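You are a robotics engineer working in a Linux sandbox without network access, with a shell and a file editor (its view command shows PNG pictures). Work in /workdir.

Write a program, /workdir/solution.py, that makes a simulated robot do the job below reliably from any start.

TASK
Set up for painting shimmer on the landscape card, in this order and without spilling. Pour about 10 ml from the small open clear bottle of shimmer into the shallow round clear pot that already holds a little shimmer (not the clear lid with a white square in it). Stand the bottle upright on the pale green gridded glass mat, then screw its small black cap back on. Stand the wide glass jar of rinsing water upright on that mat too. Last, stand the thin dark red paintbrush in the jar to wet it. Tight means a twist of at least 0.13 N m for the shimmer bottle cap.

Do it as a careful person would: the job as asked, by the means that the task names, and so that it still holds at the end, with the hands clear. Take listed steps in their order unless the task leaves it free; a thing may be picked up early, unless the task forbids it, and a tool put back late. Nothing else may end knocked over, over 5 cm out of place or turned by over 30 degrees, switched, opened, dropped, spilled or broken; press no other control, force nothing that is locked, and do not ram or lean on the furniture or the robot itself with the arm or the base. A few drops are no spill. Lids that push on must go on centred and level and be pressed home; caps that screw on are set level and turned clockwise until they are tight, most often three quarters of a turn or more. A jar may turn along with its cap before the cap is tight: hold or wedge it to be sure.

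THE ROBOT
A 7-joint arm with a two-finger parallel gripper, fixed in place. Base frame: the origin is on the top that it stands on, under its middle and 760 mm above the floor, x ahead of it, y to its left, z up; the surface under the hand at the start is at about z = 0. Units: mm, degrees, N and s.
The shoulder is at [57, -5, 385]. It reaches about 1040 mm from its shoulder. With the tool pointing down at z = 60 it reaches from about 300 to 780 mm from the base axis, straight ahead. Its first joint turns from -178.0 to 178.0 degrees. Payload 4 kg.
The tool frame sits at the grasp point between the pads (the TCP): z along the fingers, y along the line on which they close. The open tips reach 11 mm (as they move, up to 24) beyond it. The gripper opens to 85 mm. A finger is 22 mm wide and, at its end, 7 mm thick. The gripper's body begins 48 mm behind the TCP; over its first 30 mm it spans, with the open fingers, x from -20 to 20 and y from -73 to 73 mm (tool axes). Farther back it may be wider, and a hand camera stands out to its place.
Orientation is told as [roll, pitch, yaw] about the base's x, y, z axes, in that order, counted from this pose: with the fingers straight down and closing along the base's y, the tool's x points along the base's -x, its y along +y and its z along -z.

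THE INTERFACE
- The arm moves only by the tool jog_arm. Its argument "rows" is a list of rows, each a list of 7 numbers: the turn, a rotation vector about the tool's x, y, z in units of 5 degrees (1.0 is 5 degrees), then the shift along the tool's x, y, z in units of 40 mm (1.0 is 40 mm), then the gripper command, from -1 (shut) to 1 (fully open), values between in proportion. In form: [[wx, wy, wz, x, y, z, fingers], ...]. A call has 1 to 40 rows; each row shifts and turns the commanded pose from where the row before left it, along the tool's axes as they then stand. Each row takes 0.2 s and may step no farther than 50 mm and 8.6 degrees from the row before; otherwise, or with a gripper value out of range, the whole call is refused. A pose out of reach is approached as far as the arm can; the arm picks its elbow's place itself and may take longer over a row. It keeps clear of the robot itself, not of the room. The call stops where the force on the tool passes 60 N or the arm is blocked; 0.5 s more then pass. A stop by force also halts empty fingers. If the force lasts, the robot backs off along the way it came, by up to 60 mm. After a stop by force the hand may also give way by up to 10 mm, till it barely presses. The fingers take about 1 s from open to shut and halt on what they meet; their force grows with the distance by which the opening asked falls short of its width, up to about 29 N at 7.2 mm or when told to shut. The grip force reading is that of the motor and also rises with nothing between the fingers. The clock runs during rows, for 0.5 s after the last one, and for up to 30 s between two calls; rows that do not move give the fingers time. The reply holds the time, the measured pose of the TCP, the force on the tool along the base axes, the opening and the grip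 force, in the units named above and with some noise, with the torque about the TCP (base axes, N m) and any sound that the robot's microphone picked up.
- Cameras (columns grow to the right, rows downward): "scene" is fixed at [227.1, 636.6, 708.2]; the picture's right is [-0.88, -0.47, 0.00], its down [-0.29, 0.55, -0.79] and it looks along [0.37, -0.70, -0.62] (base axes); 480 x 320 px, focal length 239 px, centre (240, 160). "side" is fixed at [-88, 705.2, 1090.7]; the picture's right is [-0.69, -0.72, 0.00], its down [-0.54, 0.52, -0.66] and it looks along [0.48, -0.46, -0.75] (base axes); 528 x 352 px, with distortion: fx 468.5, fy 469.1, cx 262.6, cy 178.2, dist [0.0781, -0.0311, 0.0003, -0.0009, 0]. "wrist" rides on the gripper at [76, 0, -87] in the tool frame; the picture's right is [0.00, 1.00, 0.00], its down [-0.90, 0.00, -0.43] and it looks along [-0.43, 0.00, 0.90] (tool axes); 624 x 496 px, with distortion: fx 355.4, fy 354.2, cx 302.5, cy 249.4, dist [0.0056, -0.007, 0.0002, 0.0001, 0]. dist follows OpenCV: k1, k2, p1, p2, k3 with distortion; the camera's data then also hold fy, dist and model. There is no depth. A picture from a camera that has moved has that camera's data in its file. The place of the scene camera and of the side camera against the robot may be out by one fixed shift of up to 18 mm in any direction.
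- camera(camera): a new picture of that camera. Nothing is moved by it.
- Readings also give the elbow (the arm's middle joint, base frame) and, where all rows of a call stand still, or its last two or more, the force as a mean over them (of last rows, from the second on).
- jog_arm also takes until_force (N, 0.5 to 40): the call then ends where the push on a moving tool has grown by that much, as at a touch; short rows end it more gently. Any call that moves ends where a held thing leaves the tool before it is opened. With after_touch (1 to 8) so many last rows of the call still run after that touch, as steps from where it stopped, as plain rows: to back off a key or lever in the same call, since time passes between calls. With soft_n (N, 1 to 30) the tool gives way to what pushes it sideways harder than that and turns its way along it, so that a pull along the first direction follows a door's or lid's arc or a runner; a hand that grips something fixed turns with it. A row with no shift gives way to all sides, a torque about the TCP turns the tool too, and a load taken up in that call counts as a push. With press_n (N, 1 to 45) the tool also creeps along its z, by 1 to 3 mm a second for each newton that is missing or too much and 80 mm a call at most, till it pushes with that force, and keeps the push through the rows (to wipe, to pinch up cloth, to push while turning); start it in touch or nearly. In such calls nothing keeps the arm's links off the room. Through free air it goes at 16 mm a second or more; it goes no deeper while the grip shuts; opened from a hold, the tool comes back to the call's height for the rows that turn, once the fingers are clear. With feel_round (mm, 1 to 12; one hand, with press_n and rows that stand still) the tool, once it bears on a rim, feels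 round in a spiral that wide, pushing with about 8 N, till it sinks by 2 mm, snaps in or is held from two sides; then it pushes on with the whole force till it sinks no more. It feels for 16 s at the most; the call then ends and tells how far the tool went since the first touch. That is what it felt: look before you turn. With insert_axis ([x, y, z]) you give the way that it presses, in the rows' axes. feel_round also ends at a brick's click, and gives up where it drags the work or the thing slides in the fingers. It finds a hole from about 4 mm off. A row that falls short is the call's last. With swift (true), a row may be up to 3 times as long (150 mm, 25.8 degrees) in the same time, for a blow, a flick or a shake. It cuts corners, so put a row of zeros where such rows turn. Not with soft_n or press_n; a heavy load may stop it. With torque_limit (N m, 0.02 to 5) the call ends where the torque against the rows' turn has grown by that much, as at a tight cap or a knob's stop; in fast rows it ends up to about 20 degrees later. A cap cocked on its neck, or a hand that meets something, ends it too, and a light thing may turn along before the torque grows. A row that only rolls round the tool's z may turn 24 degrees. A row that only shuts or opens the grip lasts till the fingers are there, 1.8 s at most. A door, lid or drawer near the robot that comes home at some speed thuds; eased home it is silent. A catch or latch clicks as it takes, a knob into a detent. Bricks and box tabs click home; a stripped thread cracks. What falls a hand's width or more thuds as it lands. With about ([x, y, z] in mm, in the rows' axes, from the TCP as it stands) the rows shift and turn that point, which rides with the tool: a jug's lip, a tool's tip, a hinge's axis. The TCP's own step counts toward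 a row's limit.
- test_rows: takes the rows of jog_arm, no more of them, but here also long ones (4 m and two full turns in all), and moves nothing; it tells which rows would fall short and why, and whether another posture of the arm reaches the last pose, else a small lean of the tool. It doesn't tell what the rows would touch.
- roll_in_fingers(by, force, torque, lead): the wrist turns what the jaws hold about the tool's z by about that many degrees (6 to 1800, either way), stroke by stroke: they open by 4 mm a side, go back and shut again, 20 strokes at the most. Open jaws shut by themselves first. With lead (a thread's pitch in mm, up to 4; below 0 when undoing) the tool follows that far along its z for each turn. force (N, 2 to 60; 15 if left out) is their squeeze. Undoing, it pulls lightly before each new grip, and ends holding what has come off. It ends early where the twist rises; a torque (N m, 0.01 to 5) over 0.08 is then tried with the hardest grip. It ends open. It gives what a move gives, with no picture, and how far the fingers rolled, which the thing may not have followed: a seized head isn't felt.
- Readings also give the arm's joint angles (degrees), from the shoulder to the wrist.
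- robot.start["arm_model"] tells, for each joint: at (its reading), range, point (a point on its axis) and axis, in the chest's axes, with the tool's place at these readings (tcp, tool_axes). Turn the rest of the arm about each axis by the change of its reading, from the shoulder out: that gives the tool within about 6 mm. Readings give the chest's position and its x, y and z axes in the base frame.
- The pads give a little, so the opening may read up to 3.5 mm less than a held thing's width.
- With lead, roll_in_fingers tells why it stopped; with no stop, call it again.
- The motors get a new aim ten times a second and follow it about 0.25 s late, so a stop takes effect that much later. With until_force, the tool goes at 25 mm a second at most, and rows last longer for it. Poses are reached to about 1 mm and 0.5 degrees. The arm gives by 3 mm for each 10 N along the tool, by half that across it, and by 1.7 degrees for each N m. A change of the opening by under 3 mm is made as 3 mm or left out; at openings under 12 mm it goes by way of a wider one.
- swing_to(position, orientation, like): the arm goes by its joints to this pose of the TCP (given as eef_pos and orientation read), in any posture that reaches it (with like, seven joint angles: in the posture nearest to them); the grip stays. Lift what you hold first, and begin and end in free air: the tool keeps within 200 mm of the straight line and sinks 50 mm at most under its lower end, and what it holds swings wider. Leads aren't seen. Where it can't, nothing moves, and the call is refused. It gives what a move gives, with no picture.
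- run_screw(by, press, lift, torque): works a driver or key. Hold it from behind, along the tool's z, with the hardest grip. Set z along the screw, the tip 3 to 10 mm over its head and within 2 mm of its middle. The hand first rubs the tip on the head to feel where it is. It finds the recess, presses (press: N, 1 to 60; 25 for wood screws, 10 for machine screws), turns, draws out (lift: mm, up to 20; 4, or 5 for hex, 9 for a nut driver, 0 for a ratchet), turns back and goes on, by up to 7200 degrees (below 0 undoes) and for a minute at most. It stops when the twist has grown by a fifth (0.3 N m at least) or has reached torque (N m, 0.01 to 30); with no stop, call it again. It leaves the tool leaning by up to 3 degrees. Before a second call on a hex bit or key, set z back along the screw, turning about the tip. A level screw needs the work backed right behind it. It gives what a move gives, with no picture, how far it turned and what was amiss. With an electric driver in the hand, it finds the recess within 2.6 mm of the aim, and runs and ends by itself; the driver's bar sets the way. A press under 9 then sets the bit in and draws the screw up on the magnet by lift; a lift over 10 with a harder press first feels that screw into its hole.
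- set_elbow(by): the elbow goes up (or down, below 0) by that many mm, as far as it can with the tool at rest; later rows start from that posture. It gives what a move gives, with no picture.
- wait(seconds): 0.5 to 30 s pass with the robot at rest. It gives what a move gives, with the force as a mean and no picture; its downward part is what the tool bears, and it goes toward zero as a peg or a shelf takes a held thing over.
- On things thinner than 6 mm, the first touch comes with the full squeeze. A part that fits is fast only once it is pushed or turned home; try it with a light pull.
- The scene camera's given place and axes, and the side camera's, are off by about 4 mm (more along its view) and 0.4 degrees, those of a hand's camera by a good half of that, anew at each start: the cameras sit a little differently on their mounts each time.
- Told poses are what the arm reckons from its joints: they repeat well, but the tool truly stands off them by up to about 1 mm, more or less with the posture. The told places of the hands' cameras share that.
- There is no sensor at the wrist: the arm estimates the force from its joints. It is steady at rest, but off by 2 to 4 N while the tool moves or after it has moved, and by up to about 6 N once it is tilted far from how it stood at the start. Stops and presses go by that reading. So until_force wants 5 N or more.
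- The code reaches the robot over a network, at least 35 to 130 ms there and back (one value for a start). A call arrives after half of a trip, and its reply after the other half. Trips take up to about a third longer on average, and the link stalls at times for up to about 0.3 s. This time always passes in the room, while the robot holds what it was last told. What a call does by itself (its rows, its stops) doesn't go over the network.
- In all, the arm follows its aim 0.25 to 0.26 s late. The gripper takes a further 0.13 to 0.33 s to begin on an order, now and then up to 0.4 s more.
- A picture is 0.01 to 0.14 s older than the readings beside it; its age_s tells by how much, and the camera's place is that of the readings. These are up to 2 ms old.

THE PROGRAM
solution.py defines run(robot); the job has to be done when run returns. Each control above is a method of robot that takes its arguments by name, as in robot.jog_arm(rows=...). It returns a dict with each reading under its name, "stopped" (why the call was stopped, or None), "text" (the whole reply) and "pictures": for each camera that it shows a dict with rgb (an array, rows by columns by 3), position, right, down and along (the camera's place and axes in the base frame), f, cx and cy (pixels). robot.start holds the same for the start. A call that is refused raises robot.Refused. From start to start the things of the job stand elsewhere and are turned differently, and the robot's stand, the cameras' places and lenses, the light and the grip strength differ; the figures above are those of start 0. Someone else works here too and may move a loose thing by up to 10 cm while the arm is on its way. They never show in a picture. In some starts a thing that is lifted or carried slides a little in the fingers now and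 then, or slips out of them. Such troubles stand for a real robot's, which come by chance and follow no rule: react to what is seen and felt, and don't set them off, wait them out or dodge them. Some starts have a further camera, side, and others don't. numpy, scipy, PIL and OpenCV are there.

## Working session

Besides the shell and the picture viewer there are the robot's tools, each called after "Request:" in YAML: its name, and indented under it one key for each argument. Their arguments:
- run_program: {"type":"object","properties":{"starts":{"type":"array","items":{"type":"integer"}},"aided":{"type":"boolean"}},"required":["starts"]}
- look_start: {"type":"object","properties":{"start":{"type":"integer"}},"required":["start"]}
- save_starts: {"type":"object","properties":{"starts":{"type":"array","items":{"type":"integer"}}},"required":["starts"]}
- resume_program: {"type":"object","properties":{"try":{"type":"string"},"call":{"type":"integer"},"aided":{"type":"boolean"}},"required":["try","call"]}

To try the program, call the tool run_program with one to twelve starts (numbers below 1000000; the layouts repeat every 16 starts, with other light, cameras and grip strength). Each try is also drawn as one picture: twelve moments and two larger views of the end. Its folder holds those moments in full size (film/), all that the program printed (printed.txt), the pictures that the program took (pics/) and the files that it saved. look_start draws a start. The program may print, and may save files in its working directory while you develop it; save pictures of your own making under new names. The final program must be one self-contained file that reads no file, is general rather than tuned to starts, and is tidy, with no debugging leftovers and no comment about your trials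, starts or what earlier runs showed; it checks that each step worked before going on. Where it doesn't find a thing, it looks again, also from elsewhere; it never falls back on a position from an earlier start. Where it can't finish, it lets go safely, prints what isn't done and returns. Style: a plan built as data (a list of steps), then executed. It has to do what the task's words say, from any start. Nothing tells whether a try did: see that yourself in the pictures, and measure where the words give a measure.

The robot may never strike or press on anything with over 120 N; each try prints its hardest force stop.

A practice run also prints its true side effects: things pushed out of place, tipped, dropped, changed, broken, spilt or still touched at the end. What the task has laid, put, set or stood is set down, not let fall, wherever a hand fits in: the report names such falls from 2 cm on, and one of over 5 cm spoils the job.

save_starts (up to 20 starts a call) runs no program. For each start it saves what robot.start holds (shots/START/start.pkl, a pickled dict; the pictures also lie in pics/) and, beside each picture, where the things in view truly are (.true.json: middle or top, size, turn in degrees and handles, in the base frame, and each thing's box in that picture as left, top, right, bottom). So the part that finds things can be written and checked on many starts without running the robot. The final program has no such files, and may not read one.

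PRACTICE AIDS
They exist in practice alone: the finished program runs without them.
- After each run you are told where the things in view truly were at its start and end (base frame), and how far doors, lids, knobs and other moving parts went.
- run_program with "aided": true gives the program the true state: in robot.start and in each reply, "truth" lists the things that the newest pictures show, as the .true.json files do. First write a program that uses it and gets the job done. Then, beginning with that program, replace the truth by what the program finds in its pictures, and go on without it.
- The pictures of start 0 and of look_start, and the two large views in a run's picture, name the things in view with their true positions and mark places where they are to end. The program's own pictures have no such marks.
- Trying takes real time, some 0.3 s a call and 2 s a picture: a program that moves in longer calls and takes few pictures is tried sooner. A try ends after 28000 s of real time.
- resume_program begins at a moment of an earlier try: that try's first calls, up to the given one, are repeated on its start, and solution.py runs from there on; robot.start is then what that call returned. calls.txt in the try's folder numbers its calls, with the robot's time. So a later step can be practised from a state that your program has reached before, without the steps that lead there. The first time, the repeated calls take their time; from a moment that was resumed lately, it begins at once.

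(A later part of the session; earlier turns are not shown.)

Request:
run_program:
  starts: [7008,11010,19014,2012,5039,200119,200102,112,160011,200170]
  aided: true

```text
start 7008: the program ran to its end; ended at 157 s after 95 calls; force stops 0; side effects: none; picture: runs/054_start7008/film.png
truly, at the start (base frame, mm): shimmer bottle middle [727.0, 102.0, 37.0], turned 4.0 degrees; clear shimmer pot middle [464.0, 205.0, 15.0], turned 30.0 degrees; glass craft mat middle [370.0, 111.0, 3.0], turned -45.0 degrees; rinsing jar middle [632.0, 445.0, 37.0], turned -133.0 degrees; fine red paintbrush middle [279.0, 144.0, 7.0], turned 4.0 degrees; peach pastel lid middle [289.0, 406.0, 12.0], turned 58.0 degrees; ochre pastel lid middle [229.0, 338.0, 12.0], turned 41.0 degrees; peach pastel pan middle [289.0, 406.0, 7.0], turned 58.0 degrees; ochre pastel pan middle [229.0, 338.0, 7.0], turned 41.0 degrees; sealed leaf stamp pack middle [508.0, 564.0, 390.0], turned -45.0 degrees; blue paintbrush middle [356.0, 455.0, 9.0], turned -45.0 degrees; white brush tray middle [371.0, 470.0, 7.0], turned -45.0 degrees; yellow paintbrush middle [382.0, 481.0, 8.0], turned -45.0 degrees; brush pot middle [499.0, 513.0, 48.0], turned -45.0 degrees; empty cellophane sleeve middle [101.0, 312.0, 1.0], its own corners [[31.0, 278.0, 0.0], [104.0, 234.0, 1.0], [171.0, 346.0, 2.0], [98.0, 389.0, 2.0]], 100% lying open; white mixing cup middle [559.0, 255.0, 20.0], turned -45.0 degrees
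truly, at the end (base frame, mm): shimmer bottle middle [394.0, 258.0, 42.0], turned 137.0 degrees; clear shimmer pot middle [464.0, 205.0, 15.0], turned 30.0 degrees; glass craft mat middle [370.0, 111.0, 3.0], turned -45.0 degrees; rinsing jar middle [632.0, 445.0, 37.0], turned -133.0 degrees; fine red paintbrush middle [279.0, 144.0, 7.0], turned 4.0 degrees; ochre pastel lid middle [229.0, 338.0, 12.0], turned 41.0 degrees; peach pastel lid middle [289.0, 406.0, 12.0], turned 58.0 degrees; ochre pastel pan middle [229.0, 338.0, 7.0], turned 41.0 degrees; peach pastel pan middle [289.0, 406.0, 7.0], turned 58.0 degrees; blue paintbrush middle [356.0, 455.0, 9.0], turned -45.0 degrees; white brush tray middle [371.0, 470.0, 7.0], turned -45.0 degrees; white mixing cup middle [559.0, 255.0, 20.0], turned -45.0 degrees; yellow paintbrush middle [382.0, 481.0, 8.0], turned -45.0 degrees; landscape card middle [415.0, 78.0, 7.0], turned -91.0 degrees; empty cellophane sleeve middle [101.0, 312.0, 1.0], its own corners [[31.0, 278.0, 0.0], [104.0, 234.0, 1.0], [171.0, 346.0, 2.0], [98.0, 389.0, 2.0]], 100% lying open; brush pot middle [499.0, 513.0, 48.0], turned -45.0 degrees
survey #34 73s; pour #95 158s

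start 11010: the program ran to its end; ended at 160 s after 92 calls; force stops 0; side effects: none; picture: runs/054_start11010/film.png
truly, at the start (base frame, mm): shimmer bottle middle [594.0, 583.0, 37.0], turned 79.0 degrees; clear shimmer pot middle [299.0, 437.0, 15.0], turned 49.0 degrees; glass craft mat middle [383.0, 290.0, 3.0], turned 0.0 degrees; rinsing jar middle [307.0, 658.0, 37.0], turned 72.0 degrees; fine red paintbrush middle [318.0, 165.0, 7.0], turned 170.0 degrees; sealed leaf stamp pack middle [160.0, 708.0, 390.0], turned 0.0 degrees; peach pastel lid middle [117.0, 442.0, 12.0], turned 103.0 degrees; peach pastel pan middle [117.0, 442.0, 7.0], turned 103.0 degrees; blue paintbrush middle [130.0, 523.0, 9.0], turned 0.0 degrees; ochre pastel lid middle [123.0, 351.0, 12.0], turned 86.0 degrees; black ink pad lid middle [-50.0, 535.0, 14.0], turned 3.0 degrees; yellow paintbrush middle [130.0, 560.0, 8.0], turned 0.0 degrees; white brush tray middle [130.0, 545.0, 7.0], turned 0.0 degrees; ochre pastel pan middle [123.0, 351.0, 7.0], turned 86.0 degrees; black ink pad middle [-50.0, 535.0, 8.0], turned 3.0 degrees; blank card middle [-75.0, 390.0, 0.0], turned 88.0 degrees
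truly, at the end (base frame, mm): shimmer bottle middle [377.0, 396.0, 42.0], turned 107.0 degrees; clear shimmer pot middle [299.0, 437.0, 15.0], turned 49.0 degrees; glass craft mat middle [383.0, 290.0, 3.0], turned 0.0 degrees; rinsing jar middle [307.0, 658.0, 37.0], turned 72.0 degrees; fine red paintbrush middle [318.0, 165.0, 7.0], turned 170.0 degrees; landscape card middle [438.0, 298.0, 7.0], turned -46.0 degrees; white mixing cup middle [415.0, 525.0, 20.0], turned 0.0 degrees; ochre pastel lid middle [123.0, 351.0, 12.0], turned 86.0 degrees; ochre pastel pan middle [123.0, 351.0, 7.0], turned 86.0 degrees; peach pastel lid middle [117.0, 442.0, 12.0], turned 103.0 degrees; peach pastel pan middle [117.0, 442.0, 7.0], turned 103.0 degrees; blue paintbrush middle [130.0, 523.0, 9.0], turned 0.0 degrees; white brush tray middle [130.0, 545.0, 7.0], turned 0.0 degrees; yellow paintbrush middle [130.0, 560.0, 8.0], turned 0.0 degrees; with love foam sticker middle [420.0, 645.0, 1.0], turned 3.0 degrees; cloud stencil pack middle [624.0, 272.0, 4.0], turned 9.0 degrees
survey #34 70s; pour #92 174s

start 19014: the program ran to its end; ended at 180 s after 95 calls; force stops 0; side effects: none; picture: runs/054_start19014/film.png
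truly, at the start (base frame, mm): shimmer bottle middle [501.0, 650.0, 37.0], turned -39.0 degrees; clear shimmer pot middle [125.0, 370.0, 15.0], turned 118.0 degrees; glass craft mat middle [233.0, 340.0, 3.0], turned 0.0 degrees; rinsing jar middle [151.0, 718.0, 37.0], turned 82.0 degrees; fine red paintbrush middle [277.0, 243.0, 7.0], turned -22.0 degrees; sealed leaf stamp pack middle [10.0, 758.0, 390.0], turned 0.0 degrees; peach pastel lid middle [-33.0, 492.0, 12.0], turned 103.0 degrees; ochre pastel lid middle [-27.0, 401.0, 12.0], turned 86.0 degrees; peach pastel pan middle [-33.0, 492.0, 7.0], turned 103.0 degrees; ochre pastel pan middle [-27.0, 401.0, 7.0], turned 86.0 degrees; blue paintbrush middle [-20.0, 573.0, 9.0], turned 0.0 degrees; white brush tray middle [-20.0, 595.0, 7.0], turned 0.0 degrees; yellow paintbrush middle [-20.0, 610.0, 8.0], turned 0.0 degrees; black ink pad lid middle [-200.0, 585.0, 14.0], turned 3.0 degrees; empty cellophane sleeve middle [-99.0, 292.0, 1.0], its own corners [[-124.0, 219.0, 0.0], [-42.0, 239.0, 1.0], [-74.0, 365.0, 2.0], [-156.0, 345.0, 2.0]], 100% lying open; blank card middle [-225.0, 440.0, 0.0], turned 88.0 degrees
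truly, at the end (base frame, mm): shimmer bottle middle [178.0, 440.0, 42.0], turned 28.0 degrees; clear shimmer pot middle [125.0, 370.0, 15.0], turned 118.0 degrees; glass craft mat middle [233.0, 340.0, 3.0], turned 0.0 degrees; rinsing jar middle [151.0, 718.0, 37.0], turned 82.0 degrees; fine red paintbrush middle [277.0, 243.0, 7.0], turned -22.0 degrees; landscape card middle [288.0, 348.0, 7.0], turned -46.0 degrees; white mixing cup middle [265.0, 575.0, 20.0], turned 0.0 degrees; ochre pastel lid middle [-27.0, 401.0, 12.0], turned 86.0 degrees; ochre pastel pan middle [-27.0, 401.0, 7.0], turned 86.0 degrees; peach pastel lid middle [-33.0, 492.0, 12.0], turned 103.0 degrees; peach pastel pan middle [-33.0, 492.0, 7.0], turned 103.0 degrees; blue paintbrush middle [-20.0, 573.0, 9.0], turned 0.0 degrees; cloud stencil pack middle [474.0, 322.0, 4.0], turned 9.0 degrees; white brush tray middle [-20.0, 595.0, 7.0], turned 0.0 degrees; clear pot lid middle [483.0, 485.0, 5.0], turned -134.0 degrees; small glaze swatch middle [486.0, 484.0, 3.0], turned 28.0 degrees
survey #36 75s; pour #95 164s

start 2012: the program ran to its end; ended at 331 s after 195 calls; force stops 0; side effects: none; picture: runs/054_start2012/film.png
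truly, at the start (base frame, mm): shimmer bottle middle [429.0, 623.0, 37.0], turned 34.0 degrees; clear shimmer pot middle [466.0, 473.0, 15.0], turned 53.0 degrees; glass craft mat middle [333.0, 390.0, 3.0], turned 0.0 degrees; rinsing jar middle [261.0, 733.0, 37.0], turned 116.0 degrees; fine red paintbrush middle [384.0, 230.0, 7.0], turned 10.0 degrees; landscape card middle [388.0, 398.0, 7.0], turned -46.0 degrees; cloud stencil pack middle [574.0, 372.0, 4.0], turned 9.0 degrees; red rubber stamp strip middle [594.0, 377.0, 2.0], turned -9.0 degrees; shimmer bottle cap middle [450.0, 130.0, 7.0], turned 0.0 degrees; clear pot lid middle [583.0, 535.0, 5.0], turned -134.0 degrees; small glaze swatch middle [586.0, 534.0, 3.0], turned 28.0 degrees; navy card middle [770.0, 290.0, 0.0], turned 86.0 degrees
truly, at the end (base frame, mm): shimmer bottle middle [355.0, 517.0, 42.0], turned -13.0 degrees; clear shimmer pot middle [466.0, 473.0, 15.0], turned 53.0 degrees; glass craft mat middle [333.0, 390.0, 3.0], turned 0.0 degrees; rinsing jar middle [261.0, 733.0, 37.0], turned 116.0 degrees; fine red paintbrush middle [384.0, 230.0, 7.0], turned 10.0 degrees; white mixing cup middle [365.0, 625.0, 20.0], turned 0.0 degrees; landscape card middle [388.0, 398.0, 7.0], turned -46.0 degrees; ochre pastel lid middle [73.0, 451.0, 12.0], turned 86.0 degrees; peach pastel pan middle [67.0, 542.0, 7.0], turned 103.0 degrees; with love foam sticker middle [370.0, 745.0, 1.0], turned 3.0 degrees; ochre pastel pan middle [73.0, 451.0, 7.0], turned 86.0 degrees; blue paintbrush middle [80.0, 623.0, 9.0], turned 0.0 degrees; white brush tray middle [80.0, 645.0, 7.0], turned 0.0 degrees; get well foam sticker middle [370.0, 775.0, 1.0], turned 3.0 degrees; sticker backing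 sheet middle [370.0, 775.0, 0.0], turned 3.0 degrees; yellow paintbrush middle [80.0, 660.0, 8.0], turned 0.0 degrees
survey #32 69s; pour #195 346s

start 5039: the program ran to its end; ended at 234 s after 143 calls; force stops 0; side effects: none; picture: runs/054_start5039/film.png
truly, at the start (base frame, mm): shimmer bottle middle [557.0, 630.0, 37.0], turned 43.0 degrees; clear shimmer pot middle [550.0, 260.0, 15.0], turned -97.0 degrees; glass craft mat middle [433.0, 390.0, 3.0], turned 0.0 degrees; rinsing jar middle [355.0, 741.0, 37.0], turned -5.0 degrees; fine red paintbrush middle [366.0, 339.0, 7.0], turned 172.0 degrees; landscape card middle [488.0, 398.0, 7.0], turned -46.0 degrees; ochre pastel lid middle [173.0, 451.0, 12.0], turned 86.0 degrees; ochre pastel pan middle [173.0, 451.0, 7.0], turned 86.0 degrees; white mixing cup middle [465.0, 625.0, 20.0], turned 0.0 degrees; peach pastel lid middle [167.0, 542.0, 12.0], turned 103.0 degrees; peach pastel pan middle [167.0, 542.0, 7.0], turned 103.0 degrees; cloud stencil pack middle [674.0, 372.0, 4.0], turned 9.0 degrees; shimmer bottle cap middle [550.0, 130.0, 7.0], turned 0.0 degrees; empty cellophane sleeve middle [101.0, 342.0, 1.0], its own corners [[76.0, 269.0, 0.0], [158.0, 289.0, 1.0], [126.0, 415.0, 2.0], [44.0, 395.0, 2.0]], 100% lying open; red rubber stamp strip middle [694.0, 377.0, 2.0], turned -9.0 degrees; blue paintbrush middle [180.0, 623.0, 9.0], turned 0.0 degrees
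truly, at the end (base frame, mm): shimmer bottle middle [461.0, 259.0, 42.0], turned -84.0 degrees; clear shimmer pot middle [550.0, 260.0, 15.0], turned -97.0 degrees; glass craft mat middle [433.0, 390.0, 3.0], turned 0.0 degrees; rinsing jar middle [355.0, 741.0, 37.0], turned -5.0 degrees; fine red paintbrush middle [366.0, 339.0, 7.0], turned 172.0 degrees; shimmer bottle cap middle [550.0, 130.0, 7.0], turned 0.0 degrees; landscape card middle [488.0, 398.0, 7.0], turned -46.0 degrees; cloud stencil pack middle [674.0, 372.0, 4.0], turned 9.0 degrees; red rubber stamp strip middle [694.0, 377.0, 2.0], turned -9.0 degrees; ochre pastel lid middle [173.0, 451.0, 12.0], turned 86.0 degrees; ochre pastel pan middle [173.0, 451.0, 7.0], turned 86.0 degrees; clear pot lid middle [683.0, 535.0, 5.0], turned -134.0 degrees; empty cellophane sleeve middle [101.0, 342.0, 1.0], its own corners [[76.0, 269.0, 0.0], [158.0, 289.0, 1.0], [126.0, 415.0, 2.0], [44.0, 395.0, 2.0]], 100% lying open; small glaze swatch middle [686.0, 534.0, 3.0], turned 28.0 degrees; white mixing cup middle [465.0, 625.0, 20.0], turned 0.0 degrees; navy card middle [870.0, 290.0, 0.0], turned 86.0 degrees
survey #36 70s; pour #143 256s

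start 200119: the program ran to its end; ended at 314 s after 192 calls; force stops 0; side effects: none; picture: runs/054_start200119/film.png
truly, at the start (base frame, mm): shimmer bottle middle [298.0, 684.0, 37.0], turned 168.0 degrees; clear shimmer pot middle [520.0, 266.0, 15.0], turned -47.0 degrees; glass craft mat middle [383.0, 390.0, 3.0], turned 0.0 degrees; rinsing jar middle [293.0, 769.0, 37.0], turned -80.0 degrees; fine red paintbrush middle [310.0, 337.0, 7.0], turned -83.0 degrees; landscape card middle [438.0, 398.0, 7.0], turned -46.0 degrees; shimmer bottle cap middle [500.0, 130.0, 7.0], turned 0.0 degrees; ochre pastel lid middle [123.0, 451.0, 12.0], turned 86.0 degrees; ochre pastel pan middle [123.0, 451.0, 7.0], turned 86.0 degrees; empty cellophane sleeve middle [51.0, 342.0, 1.0], its own corners [[26.0, 269.0, 0.0], [108.0, 289.0, 1.0], [76.0, 415.0, 2.0], [-6.0, 395.0, 2.0]], 100% lying open; cloud stencil pack middle [624.0, 372.0, 4.0], turned 9.0 degrees
truly, at the end (base frame, mm): shimmer bottle middle [433.0, 265.0, 42.0], turned 37.0 degrees; clear shimmer pot middle [520.0, 266.0, 15.0], turned -47.0 degrees; glass craft mat middle [383.0, 390.0, 3.0], turned 0.0 degrees; rinsing jar middle [293.0, 769.0, 37.0], turned -80.0 degrees; fine red paintbrush middle [310.0, 337.0, 7.0], turned -83.0 degrees; shimmer bottle cap middle [500.0, 130.0, 7.0], turned 0.0 degrees; landscape card middle [438.0, 398.0, 7.0], turned -46.0 degrees; cloud stencil pack middle [624.0, 372.0, 4.0], turned 9.0 degrees; red rubber stamp strip middle [644.0, 377.0, 2.0], turned -9.0 degrees; clear pot lid middle [633.0, 535.0, 5.0], turned -134.0 degrees; small glaze swatch middle [636.0, 534.0, 3.0], turned 28.0 degrees; ochre pastel lid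 middle [123.0, 451.0, 12.0], turned 86.0 degrees; ochre pastel pan middle [123.0, 451.0, 7.0], turned 86.0 degrees; white mixing cup middle [415.0, 625.0, 20.0], turned 0.0 degrees; empty cellophane sleeve middle [51.0, 342.0, 1.0], its own corners [[26.0, 269.0, 0.0], [108.0, 289.0, 1.0], [76.0, 415.0, 2.0], [-6.0, 395.0, 2.0]], 100% lying open
survey #32 72s; pour #192 342s

start 200102: the program ran to its end; ended at 253 s after 145 calls; force stops 0; side effects: none; picture: runs/054_start200102/film.png
truly, at the start (base frame, mm): shimmer bottle middle [501.0, 650.0, 37.0], turned -39.0 degrees; clear shimmer pot middle [125.0, 370.0, 15.0], turned 118.0 degrees; glass craft mat middle [233.0, 340.0, 3.0], turned 0.0 degrees; rinsing jar middle [151.0, 718.0, 37.0], turned 82.0 degrees; fine red paintbrush middle [277.0, 243.0, 7.0], turned -22.0 degrees; cloud stencil pack middle [474.0, 322.0, 4.0], turned 9.0 degrees; red rubber stamp strip middle [494.0, 327.0, 2.0], turned -9.0 degrees; landscape card middle [288.0, 348.0, 7.0], turned -46.0 degrees; clear pot lid middle [483.0, 485.0, 5.0], turned -134.0 degrees; small glaze swatch middle [486.0, 484.0, 3.0], turned 28.0 degrees; navy card middle [670.0, 240.0, 0.0], turned 86.0 degrees; shimmer bottle cap middle [350.0, 80.0, 7.0], turned 0.0 degrees; white mixing cup middle [265.0, 575.0, 20.0], turned 0.0 degrees
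truly, at the end (base frame, mm): shimmer bottle middle [104.0, 456.0, 42.0], turned 128.0 degrees; clear shimmer pot middle [125.0, 370.0, 15.0], turned 118.0 degrees; glass craft mat middle [233.0, 340.0, 3.0], turned 0.0 degrees; rinsing jar middle [151.0, 718.0, 37.0], turned 82.0 degrees; fine red paintbrush middle [277.0, 243.0, 7.0], turned -22.0 degrees; ochre pastel lid middle [-27.0, 401.0, 12.0], turned 86.0 degrees; ochre pastel pan middle [-27.0, 401.0, 7.0], turned 86.0 degrees; peach pastel lid middle [-33.0, 492.0, 12.0], turned 103.0 degrees; peach pastel pan middle [-33.0, 492.0, 7.0], turned 103.0 degrees; blue paintbrush middle [-20.0, 573.0, 9.0], turned 0.0 degrees; white brush tray middle [-20.0, 595.0, 7.0], turned 0.0 degrees; landscape card middle [288.0, 348.0, 7.0], turned -46.0 degrees; empty cellophane sleeve middle [-99.0, 292.0, 1.0], its own corners [[-124.0, 219.0, 0.0], [-42.0, 239.0, 1.0], [-74.0, 365.0, 2.0], [-156.0, 345.0, 2.0]], 100% lying open; yellow paintbrush middle [-20.0, 610.0, 8.0], turned 0.0 degrees; white mixing cup middle [265.0, 575.0, 20.0], turned 0.0 degrees; brush pot middle [40.0, 715.0, 48.0], turned 0.0 degrees
survey #34 65s; pour #145 299s

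start 112: the program ran to its end; ended at 277 s after 176 calls; force stops 0; side effects: none; picture: runs/054_start112/film.png
truly, at the start (base frame, mm): shimmer bottle middle [727.0, 102.0, 37.0], turned 4.0 degrees; clear shimmer pot middle [464.0, 205.0, 15.0], turned 30.0 degrees; glass craft mat middle [370.0, 111.0, 3.0], turned -45.0 degrees; rinsing jar middle [632.0, 446.0, 37.0], turned -133.0 degrees; fine red paintbrush middle [279.0, 144.0, 7.0], turned 4.0 degrees; sealed leaf stamp pack middle [508.0, 565.0, 390.0], turned -45.0 degrees; white mixing cup middle [559.0, 255.0, 20.0], turned -45.0 degrees; peach pastel lid middle [289.0, 407.0, 12.0], turned 58.0 degrees; brush pot middle [498.0, 513.0, 48.0], turned -45.0 degrees; blue paintbrush middle [355.0, 455.0, 9.0], turned -45.0 degrees; peach pastel pan middle [289.0, 407.0, 7.0], turned 58.0 degrees; white brush tray middle [371.0, 470.0, 7.0], turned -45.0 degrees; yellow paintbrush middle [382.0, 481.0, 8.0], turned -45.0 degrees; landscape card middle [415.0, 78.0, 7.0], turned -91.0 degrees; ochre pastel lid middle [229.0, 338.0, 12.0], turned 41.0 degrees; with love foam sticker middle [647.0, 336.0, 1.0], turned -42.0 degrees
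truly, at the end (base frame, mm): shimmer bottle middle [386.0, 245.0, 42.0], turned 72.0 degrees; clear shimmer pot middle [464.0, 205.0, 15.0], turned 30.0 degrees; glass craft mat middle [370.0, 111.0, 3.0], turned -45.0 degrees; rinsing jar middle [632.0, 446.0, 37.0], turned -133.0 degrees; fine red paintbrush middle [279.0, 144.0, 7.0], turned 4.0 degrees; landscape card middle [415.0, 78.0, 7.0], turned -91.0 degrees; white mixing cup middle [559.0, 255.0, 20.0], turned -45.0 degrees; ochre pastel lid middle [229.0, 338.0, 12.0], turned 41.0 degrees; ochre pastel pan middle [229.0, 338.0, 7.0], turned 41.0 degrees; peach pastel lid middle [289.0, 407.0, 12.0], turned 58.0 degrees; peach pastel pan middle [289.0, 407.0, 7.0], turned 58.0 degrees; blue paintbrush middle [355.0, 455.0, 9.0], turned -45.0 degrees; white brush tray middle [371.0, 470.0, 7.0], turned -45.0 degrees; yellow paintbrush middle [382.0, 481.0, 8.0], turned -45.0 degrees; empty cellophane sleeve middle [101.0, 312.0, 1.0], its own corners [[31.0, 278.0, 0.0], [104.0, 234.0, 1.0], [171.0, 346.0, 2.0], [98.0, 389.0, 2.0]], 100% lying open; with love foam sticker middle [647.0, 336.0, 1.0], turned -42.0 degrees
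survey #32 66s; Setback: the shimmer pot is not to be seen in its place.; pour #176 294s

start 160011: the program ran to its end; ended at 276 s after 189 calls; force stops 0; side effects: none; picture: runs/054_start160011/film.png
truly, at the start (base frame, mm): shimmer bottle middle [475.0, 560.0, 37.0], turned 8.0 degrees; clear shimmer pot middle [143.0, 409.0, 15.0], turned 157.0 degrees; glass craft mat middle [283.0, 290.0, 3.0], turned 0.0 degrees; rinsing jar middle [214.0, 607.0, 37.0], turned -158.0 degrees; fine red paintbrush middle [226.0, 191.0, 7.0], turned 148.0 degrees; shimmer bottle cap middle [400.0, 30.0, 7.0], turned 0.0 degrees; landscape card middle [338.0, 298.0, 7.0], turned -46.0 degrees; cloud stencil pack middle [524.0, 272.0, 4.0], turned 9.0 degrees; red rubber stamp strip middle [544.0, 277.0, 2.0], turned -9.0 degrees; clear pot lid middle [533.0, 435.0, 5.0], turned -134.0 degrees; small glaze swatch middle [536.0, 434.0, 3.0], turned 28.0 degrees
truly, at the end (base frame, mm): shimmer bottle middle [229.0, 390.0, 42.0], turned 148.0 degrees; clear shimmer pot middle [143.0, 409.0, 15.0], turned 157.0 degrees; glass craft mat middle [283.0, 290.0, 3.0], turned 0.0 degrees; rinsing jar middle [214.0, 607.0, 37.0], turned -158.0 degrees; fine red paintbrush middle [226.0, 191.0, 7.0], turned 148.0 degrees; landscape card middle [338.0, 298.0, 7.0], turned -46.0 degrees; ochre pastel lid middle [23.0, 351.0, 12.0], turned 86.0 degrees; white mixing cup middle [315.0, 525.0, 20.0], turned 0.0 degrees; ochre pastel pan middle [23.0, 351.0, 7.0], turned 86.0 degrees; peach pastel lid middle [17.0, 442.0, 12.0], turned 103.0 degrees; peach pastel pan middle [17.0, 442.0, 7.0], turned 103.0 degrees; blue paintbrush middle [30.0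, 523.0, 9.0], turned 0.0 degrees; white brush tray middle [30.0, 545.0, 7.0], turned 0.0 degrees; yellow paintbrush middle [30.0, 560.0, 8.0], turned 0.0 degrees; empty cellophane sleeve middle [-49.0, 242.0, 1.0], its own corners [[-74.0, 169.0, 0.0], [8.0, 189.0, 1.0], [-24.0, 315.0, 2.0], [-106.0, 295.0, 2.0]], 100% lying open; cloud stencil pack middle [524.0, 272.0, 4.0], turned 9.0 degrees
survey #32 57s; pour #189 345s

start 200170: the program ran to its end; ended at 230 s after 143 calls; force stops 0; side effects: none; picture: runs/054_start200170/film.png
truly, at the start (base frame, mm): shimmer bottle middle [678.0, 511.0, 37.0], turned 167.0 degrees; clear shimmer pot middle [432.0, 184.0, 15.0], turned 109.0 degrees; glass craft mat middle [333.0, 290.0, 3.0], turned 0.0 degrees; rinsing jar middle [270.0, 643.0, 37.0], turned -34.0 degrees; fine red paintbrush middle [290.0, 159.0, 7.0], turned 18.0 degrees; sealed leaf stamp pack middle [110.0, 708.0, 390.0], turned 0.0 degrees; white mixing cup middle [365.0, 525.0, 20.0], turned 0.0 degrees; peach pastel lid middle [67.0, 442.0, 12.0], turned 103.0 degrees; ochre pastel lid middle [73.0, 351.0, 12.0], turned 86.0 degrees; peach pastel pan middle [67.0, 442.0, 7.0], turned 103.0 degrees; ochre pastel pan middle [73.0, 351.0, 7.0], turned 86.0 degrees; landscape card middle [388.0, 298.0, 7.0], turned -46.0 degrees; blue paintbrush middle [80.0, 523.0, 9.0], turned 0.0 degrees; white brush tray middle [80.0, 545.0, 7.0], turned 0.0 degrees; yellow paintbrush middle [80.0, 560.0, 8.0], turned 0.0 degrees; brush pot middle [140.0, 665.0, 48.0], turned 0.0 degrees
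truly, at the end (base frame, mm): shimmer bottle middle [466.0, 357.0, 42.0], turned 43.0 degrees; clear shimmer pot middle [432.0, 184.0, 15.0], turned 109.0 degrees; glass craft mat middle [333.0, 290.0, 3.0], turned 0.0 degrees; rinsing jar middle [270.0, 643.0, 37.0], turned -34.0 degrees; fine red paintbrush middle [290.0, 159.0, 7.0], turned 18.0 degrees; landscape card middle [388.0, 298.0, 7.0], turned -46.0 degrees; cloud stencil pack middle [574.0, 272.0, 4.0], turned 9.0 degrees; red rubber stamp strip middle [594.0, 277.0, 2.0], turned -9.0 degrees; clear pot lid middle [583.0, 435.0, 5.0], turned -134.0 degrees; small glaze swatch middle [586.0, 434.0, 3.0], turned 28.0 degrees; white mixing cup middle [365.0, 525.0, 20.0], turned 0.0 degrees; shimmer bottle cap middle [450.0, 30.0, 7.0], turned 0.0 degrees; navy card middle [770.0, 190.0, 0.0], turned 86.0 degrees; with love foam sticker middle [370.0, 645.0, 1.0], turned 3.0 degrees; small bead dish middle [480.0, 665.0, 12.0], turned 0.0 degrees; bead jar lid middle [570.0, 675.0, 44.0], turned 0.0 degrees
truly, parts that move: heat tool switch slides from 0 (shut) to 12 (open) mm: 0 at the start, 0 to 0 on the way, 0 at the end
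survey #34 53s; pour #143 278s
```

```bash
cd /workdir && ls runs | tail -15 && for d in runs/054_start*; do echo "== $d"; grep -E "NOTE (level|tilt)|HELD" $d/log.txt | cut -c1-170 | head -30; done | head -200
```

```text
049_start11010
050_start11010
051_start11010
052_start11010
053_start11010
054_start11010
054_start112
054_start160011
054_start19014
054_start200102
054_start200119
054_start200170
054_start2012
054_start5039
054_start7008
== runs/054_start11010
  NOTE level 43.0 poured 0.0
  HELD shimmer bottle [-1.1  0.2 -1.5] 0 0.0
  HELD shimmer bottle [-0.9 -0.4 -1.4] 0 0.3
  HELD shimmer bottle [-0.9 -0.4 -1.4] 0 0.3
  HELD shimmer bottle [-0.7 -0.5 -2.2] 12 11.8
  HELD shimmer bottle [-0.3  0.5 -1.6] 24 23.5
  HELD shimmer bottle [-1.3 -0.  -2.2] 35 34.9
  HELD shimmer bottle [-1.5 -0.3 -1.4] 49 46.5
  HELD shimmer bottle [-1.8 -0.5 -1. ] 61 58.0
  HELD shimmer bottle [-1.4  0.  -0.4] 72 69.7
  HELD shimmer bottle [-1.1 -0.3 -0.8] 75 72.7
  HELD shimmer bottle [-1.4  0.3 -0.5] 78 75.8
  HELD shimmer bottle [-1.7  0.3 -0.1] 82 79.1
  NOTE tilt 79.17 79.1
  NOTE level 31.35 poured 10.83
== runs/054_start112
  NOTE level 45.63 poured 0.0
  HELD shimmer bottle [-0.3  0.1 -0.4] 0 0.0
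  HELD shimmer bottle [-0.5  0.2 -0.9] 0 0.1
  HELD shimmer bottle [-0.5  0.2 -0.9] 0 0.1
  HELD shimmer bottle [-0.5 -0.6 -0.6] 11 11.3
  HELD shimmer bottle [-0.8  0.  -0.6] 23 22.5
  HELD shimmer bottle [-0.8  0.2 -0.3] 34 33.9
  HELD shimmer bottle [ 0.1 -0.4 -0.9] 46 45.4
  HELD shimmer bottle [-0.3  0.1 -0.1] 57 56.7
  HELD shimmer bottle [-0.8  0.4 -1.1] 68 68.1
  HELD shimmer bottle [-0.9  0.1 -0.9] 71 71.3
  HELD shimmer bottle [-0.8  0.5 -0.1] 74 74.3
  HELD shimmer bottle [-0.9  0.5 -0.8] 78 77.8
  NOTE tilt 77.58 77.8
  NOTE level 37.16 poured 7.87
  HELD shimmer bottle [-0.1 -0.3 -0.2] 0 0.0
  HELD shimmer bottle [-0.5  0.1 -0.3] 0 0.2
  NOTE level 37.2 poured 7.83
  HELD shimmer bottle [-0.  -0.1 -0. ] 0 0.0
  HELD shimmer bottle [-0.1  0.2  0.1] 0 0.1
  HELD shimmer bottle [-0.1  0.2  0.1] 0 0.1
  HELD shimmer bottle [ 0.1  0.1 -0.8] 12 12.2
  HELD shimmer bottle [-0.3  0.   0. ] 25 24.5
  HELD shimmer bottle [-0.2  0.6 -0.1] 37 36.8
  HELD shimmer bottle [-0.2  1.  -0.3] 49 48.7
  HELD shimmer bottle [ 0.4  0.4 -0. ] 61 61.1
  HELD shimmer bottle [-0.2  0.5 -0.1] 73 73.0
  HELD shimmer bottle [ 0.   0.1 -0. ] 75 75.1
  HELD shimmer bottle [ 0.5  0.6 -0.3] 77 76.8
  HELD shimmer bottle [ 0.4  0.5 -0.7] 79 78.6
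== runs/054_start160011
  NOTE level 41.08 poured 0.0
  HELD shimmer bottle [0.7 1.1 0.7] 0 0.0
  HELD shimmer bottle [-0.1  1.   1.2] 0 0.4
  HELD shimmer bottle [-0.1  1.   1.2] 0 0.4
  HELD shimmer bottle [0.1 0.5 0.6] 12 11.8
  HELD shimmer bottle [0.3 0.7 0.1] 24 23.8
  HELD shimmer bottle [-0.7  0.7  0.7] 35 35.3
  HELD shimmer bottle [-0.2  0.4  1. ] 47 47.4
  HELD shimmer bottle [-0.3  0.6  0.4] 59 58.9
  HELD shimmer bottle [0.3 0.5 0.7] 71 71.0
  HELD shimmer bottle [-0.3  0.4  0.3] 74 74.0
  HELD shimmer bottle [0.2 0.5 1.1] 77 77.2
  HELD shimmer bottle [0.2 0.1 0.7] 80 80.4
  NOTE tilt 80.43 80.4
  NOTE level 32.21 poured 8.25
  HELD shimmer bottle [-0.1  0.7 -0.1] 0 0.0
  HELD shimmer bottle [ 0.1  0.7 -0.4] 0 0.3
  HELD shimmer bottle [ 0.1  0.7 -0.4] 0 0.3
  HELD shimmer bottle [ 0.8  0.8 -0. ] 13 12.7
  HELD shimmer bottle [-0.1  0.4 -1. ] 25 25.2
  HELD shimmer bottle [-0.2  0.5 -0.1] 38 38.2
  HELD shimmer bottle [0.2 1.  0. ] 51 50.8
  HELD shimmer bottle [-0.1  0.8 -0.5] 63 63.5
  HELD shimmer bottle [ 0.3  1.1 -0.6] 77 76.6
  HELD shimmer bottle [-0.1  0.8 -0.5] 78 78.0
  HELD shimmer bottle [ 0.4  0.6 -0.1] 80 79.6
  HELD shimmer bottle [0.3 0.6 0.1] 82 81.6
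  NOTE tilt 81.52 81.6
  NOTE level 31.65 poured 8.77
  HELD shimmer bottle [-0.1  0.3 -0.2] 0 0.0
== runs/054_start19014
  NOTE level 36.08 poured 0.0
  HELD shimmer bottle [ 0.7 -0.5  0.7] 0 0.0
  HELD shimmer bottle [-0.  -0.2  0.8] 0 0.2
  HELD shimmer bottle [-0.  -0.2  0.8] 0 0.2
  HELD shimmer bottle [ 0.2 -0.3  0.7] 12 12.3
  HELD shimmer bottle [-0.  -0.1  1. ] 25 24.9
  HELD shimmer bottle [1.2 0.2 0.9] 37 36.9
  HELD shimmer bottle [ 0.8 -0.2  0.5] 49 49.1
  HELD shimmer bottle [0.6 0.5 0.9] 62 61.6
  HELD shimmer bottle [ 0.5 -0.5  0.4] 74 73.7
  HELD shimmer bottle [1.1 0.1 0.6] 77 77.2
  HELD shimmer bottle [0.  0.2 0.7] 80 80.3
  HELD shimmer bottle [0.9 0.6 0.9] 84 84.1
  NOTE tilt 83.82 84.1
  NOTE level 25.96 poured 9.41
== runs/054_start200102
  NOTE level 37.58 poured 0.0
  HELD shimmer bottle [0.2 0.  0.2] 0 0.0
  HELD shimmer bottle [-0.3 -0.3  0.2] 0 0.1
  HELD shimmer bottle [-0.3 -0.3  0.2] 0 0.1
  HELD shimmer bottle [0.2 0.  0.3] 12 12.2
  HELD shimmer bottle [ 0.6 -0.1 -0.2] 24 24.4
  HELD shimmer bottle [-0.1 -0.6 -0.4] 36 36.4
  HELD shimmer bottle [0.5 0.  0.6] 49 48.6
  HELD shimmer bottle [-0.   0.2  0.5] 61 60.6
  HELD shimmer bottle [ 0.4 -0.4  0.2] 73 73.0
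  HELD shimmer bottle [0.3 0.1 1.1] 76 76.1
  HELD shimmer bottle [-0.  -0.4  1. ] 80 79.7
  HELD shimmer bottle [ 0.6 -0.6  0.4] 83 82.6
  NOTE tilt 82.81 82.6
  NOTE level 29.67 poured 7.35
  HELD shimmer bottle [ 1.2 -0.4  1.2] 0 0.0
  HELD shimmer bottle [-1.3 -0.3  3.7] 0 0.2
  HELD shimmer bottle [-1.8  0.3  3.1] 0 0.2
  HELD shimmer bottle [-1.   0.1  3.1] 13 12.8
  HELD shimmer bottle [-1.8  0.   3. ] 26 26.3
  HELD shimmer bottle [-1.8 -0.4  3.3] 39 39.0
  HELD shimmer bottle [-1.3 -0.   4. ] 52 52.1
  HELD shimmer bottle [-1.4 -0.3  4.2] 65 65.0
  HELD shimmer bottle [-1.6 -0.7  3. ] 78 77.8
  HELD shimmer bottle [-1.6 -0.3  3.5] 80 80.0
  HELD shimmer bottle [-1.6 -0.7  4.2] 82 82.3
  HELD shimmer bottle [-1.7 -0.2  4. ] 84 84.2
  NOTE tilt 84.44 84.2
  NOTE level 27.12 poured 9.72
== runs/054_start200119
  NOTE level 35.98 poured 0.0
  HELD shimmer bottle [1. 0. 1.] 0 0.0
  HELD shimmer bottle [0.9 0.3 0.9] 0 0.3
  HELD shimmer bottle [0.9 0.3 0.9] 0 0.3
  HELD shimmer bottle [1.3 0.5 0.8] 12 12.1
  HELD shimmer bottle [ 0.8 -0.   0.4] 25 24.8
  HELD shimmer bottle [1.5 0.  1.1] 37 36.9
  HELD shimmer bottle [1.  0.5 1. ] 49 49.3
  HELD shimmer bottle [0.5 0.2 0.3] 62 61.6
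  HELD shimmer bottle [ 0.9 -0.4  0.7] 74 73.9
  HELD shimmer bottle [0.1 0.6 0.7] 77 77.1
  HELD shimmer bottle [0.9 1.  1. ] 81 80.6
  HELD shimmer bottle [ 0.2 -0.   1. ] 84 84.0
  NOTE tilt 83.89 84.0
  NOTE level 26.99 poured 8.35
  HELD shimmer bottle [0.3 0.1 0.4] 0 0.0
  HELD shimmer bottle [ 0.9 -0.4  0.8] 0 0.2
  HELD shimmer bottle [ 0.9 -0.4  0.8] 0 0.2
  HELD shimmer bottle [0.9 0.1 0.5] 14 13.7
  HELD shimmer bottle [0.7 0.4 0.3] 26 26.5
  HELD shimmer bottle [ 0.6 -0.4  0.3] 40 40.1
  HELD shimmer bottle [1.2 0.7 1.1] 53 53.5
  HELD shimmer bottle [ 1.   0.3 -0.1] 67 66.6
  HELD shimmer bottle [0.5 0.3 0.2] 80 79.8
  HELD shimmer bottle [0.4 0.2 0.3] 81 81.4
  HELD shimmer bottle [0.6 0.4 1. ] 83 83.2
  HELD shimmer bottle [ 0.5 -0.1  0.1] 85 84.6
  NOTE tilt 84.9 84.6
  NOTE level 26.97 poured 8.37
  HELD shimmer bottle [ 0.5 -0.   0.7] 0 0.0
== runs/054_start200170
  NOTE level 39.75 poured 0.0
  HELD shimmer bottle [-0.5  0.1 -0.7] 0 0.0
  HELD shimmer bottle [-0.1  0.5 -1. ] 0 0.0
  HELD shimmer bottle [-0.1  0.5 -1. ] 0 0.0
  HELD shimmer bottle [-0.8  0.8 -0.9] 12 11.8
  HELD shimmer bottle [ 0.   0.5 -0.9] 24 23.9
  HELD shimmer bottle [-0.6  0.3 -1.2] 36 35.7
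  HELD shimmer bottle [-0.7  0.6 -0.7] 48 47.9
  HELD shimmer bottle [-0.5  0.9 -0.5] 60 59.8
  HELD shimmer bottle [-0.2  0.9 -0.4] 72 71.8
  HELD shimmer bottle [-0.1  0.4 -0.6] 75 74.7
  HELD shimmer bottle [-1.   0.1 -1.1] 78 78.1
  HELD shimmer bottle [-0.   0.6 -0.7] 81 81.1
  NOTE tilt 81.34 81.1
  NOTE level 31.33 poured 7.82
  HELD shimmer bottle [-0.   0.3 -0. ] 0 0.0
  HELD shimmer bottle [ 0.1  0.5 -0.7] 0 0.3
  HELD shimmer bottle [ 0.1  0.5 -0.7] 0 0.3
  HELD shimmer bottle [-0.2  0.8 -0.1] 13 13.1
  HELD shimmer bottle [ 0.3  0.2 -0.1] 26 25.6
  HELD shimmer bottle [-0.1  0.5 -0.1] 38 38.6
  HELD shimmer bottle [ 0.   0.5 -0.4] 51 51.4
  HELD shimmer bottle [ 0.1 -0.1 -0. ] 64 64.1
  HELD shimmer bottle [ 0.  -0.2  0.2] 77 76.8
  HELD shimmer bottle [-0.6  0.2 -0.8] 79 78.7
  HELD shimmer bottle [ 0.4  0.4 -0.4] 81 80.9
  HELD shimmer bottle [ 0.1  0.6 -0.1] 83 82.9
  NOTE tilt 82.69 82.9
  NOTE level 27.49 poured 11.39
== runs/054_start2012
  NOTE level 33.63 poured 0.0
  HELD shimmer bottle [-0.1 -0.3 -0.1] 0 0.0
  HELD shimmer bottle [ 0.1 -0.1 -0.2] 0 0.3
  HELD shimmer bottle [ 0.1 -0.1 -0.2] 0 0.3
  HELD shimmer bottle [0.5 0.2 0.1] 12 12.5
  HELD shimmer bottle [-0.1 -0.2 -0.3] 25 25.3
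  HELD shimmer bottle [-0.3  0.3 -0.1] 38 37.5
  HELD shimmer bottle [-0.3  0.1 -0. ] 51 50.3
  HELD shimmer bottle [0.5 0.6 0.4] 63 63.0
  HELD shimmer bottle [-0.1  0.1  0.8] 75 75.3
  HELD shimmer bottle [-0.3 -0.3  0.5] 79 78.6
  HELD shimmer bottle [-0.5 -0.2  0.6] 82 81.9
  HELD shimmer bottle [ 0.1 -0.  -0.6] 86 85.3
  NOTE tilt 85.47 85.3
```

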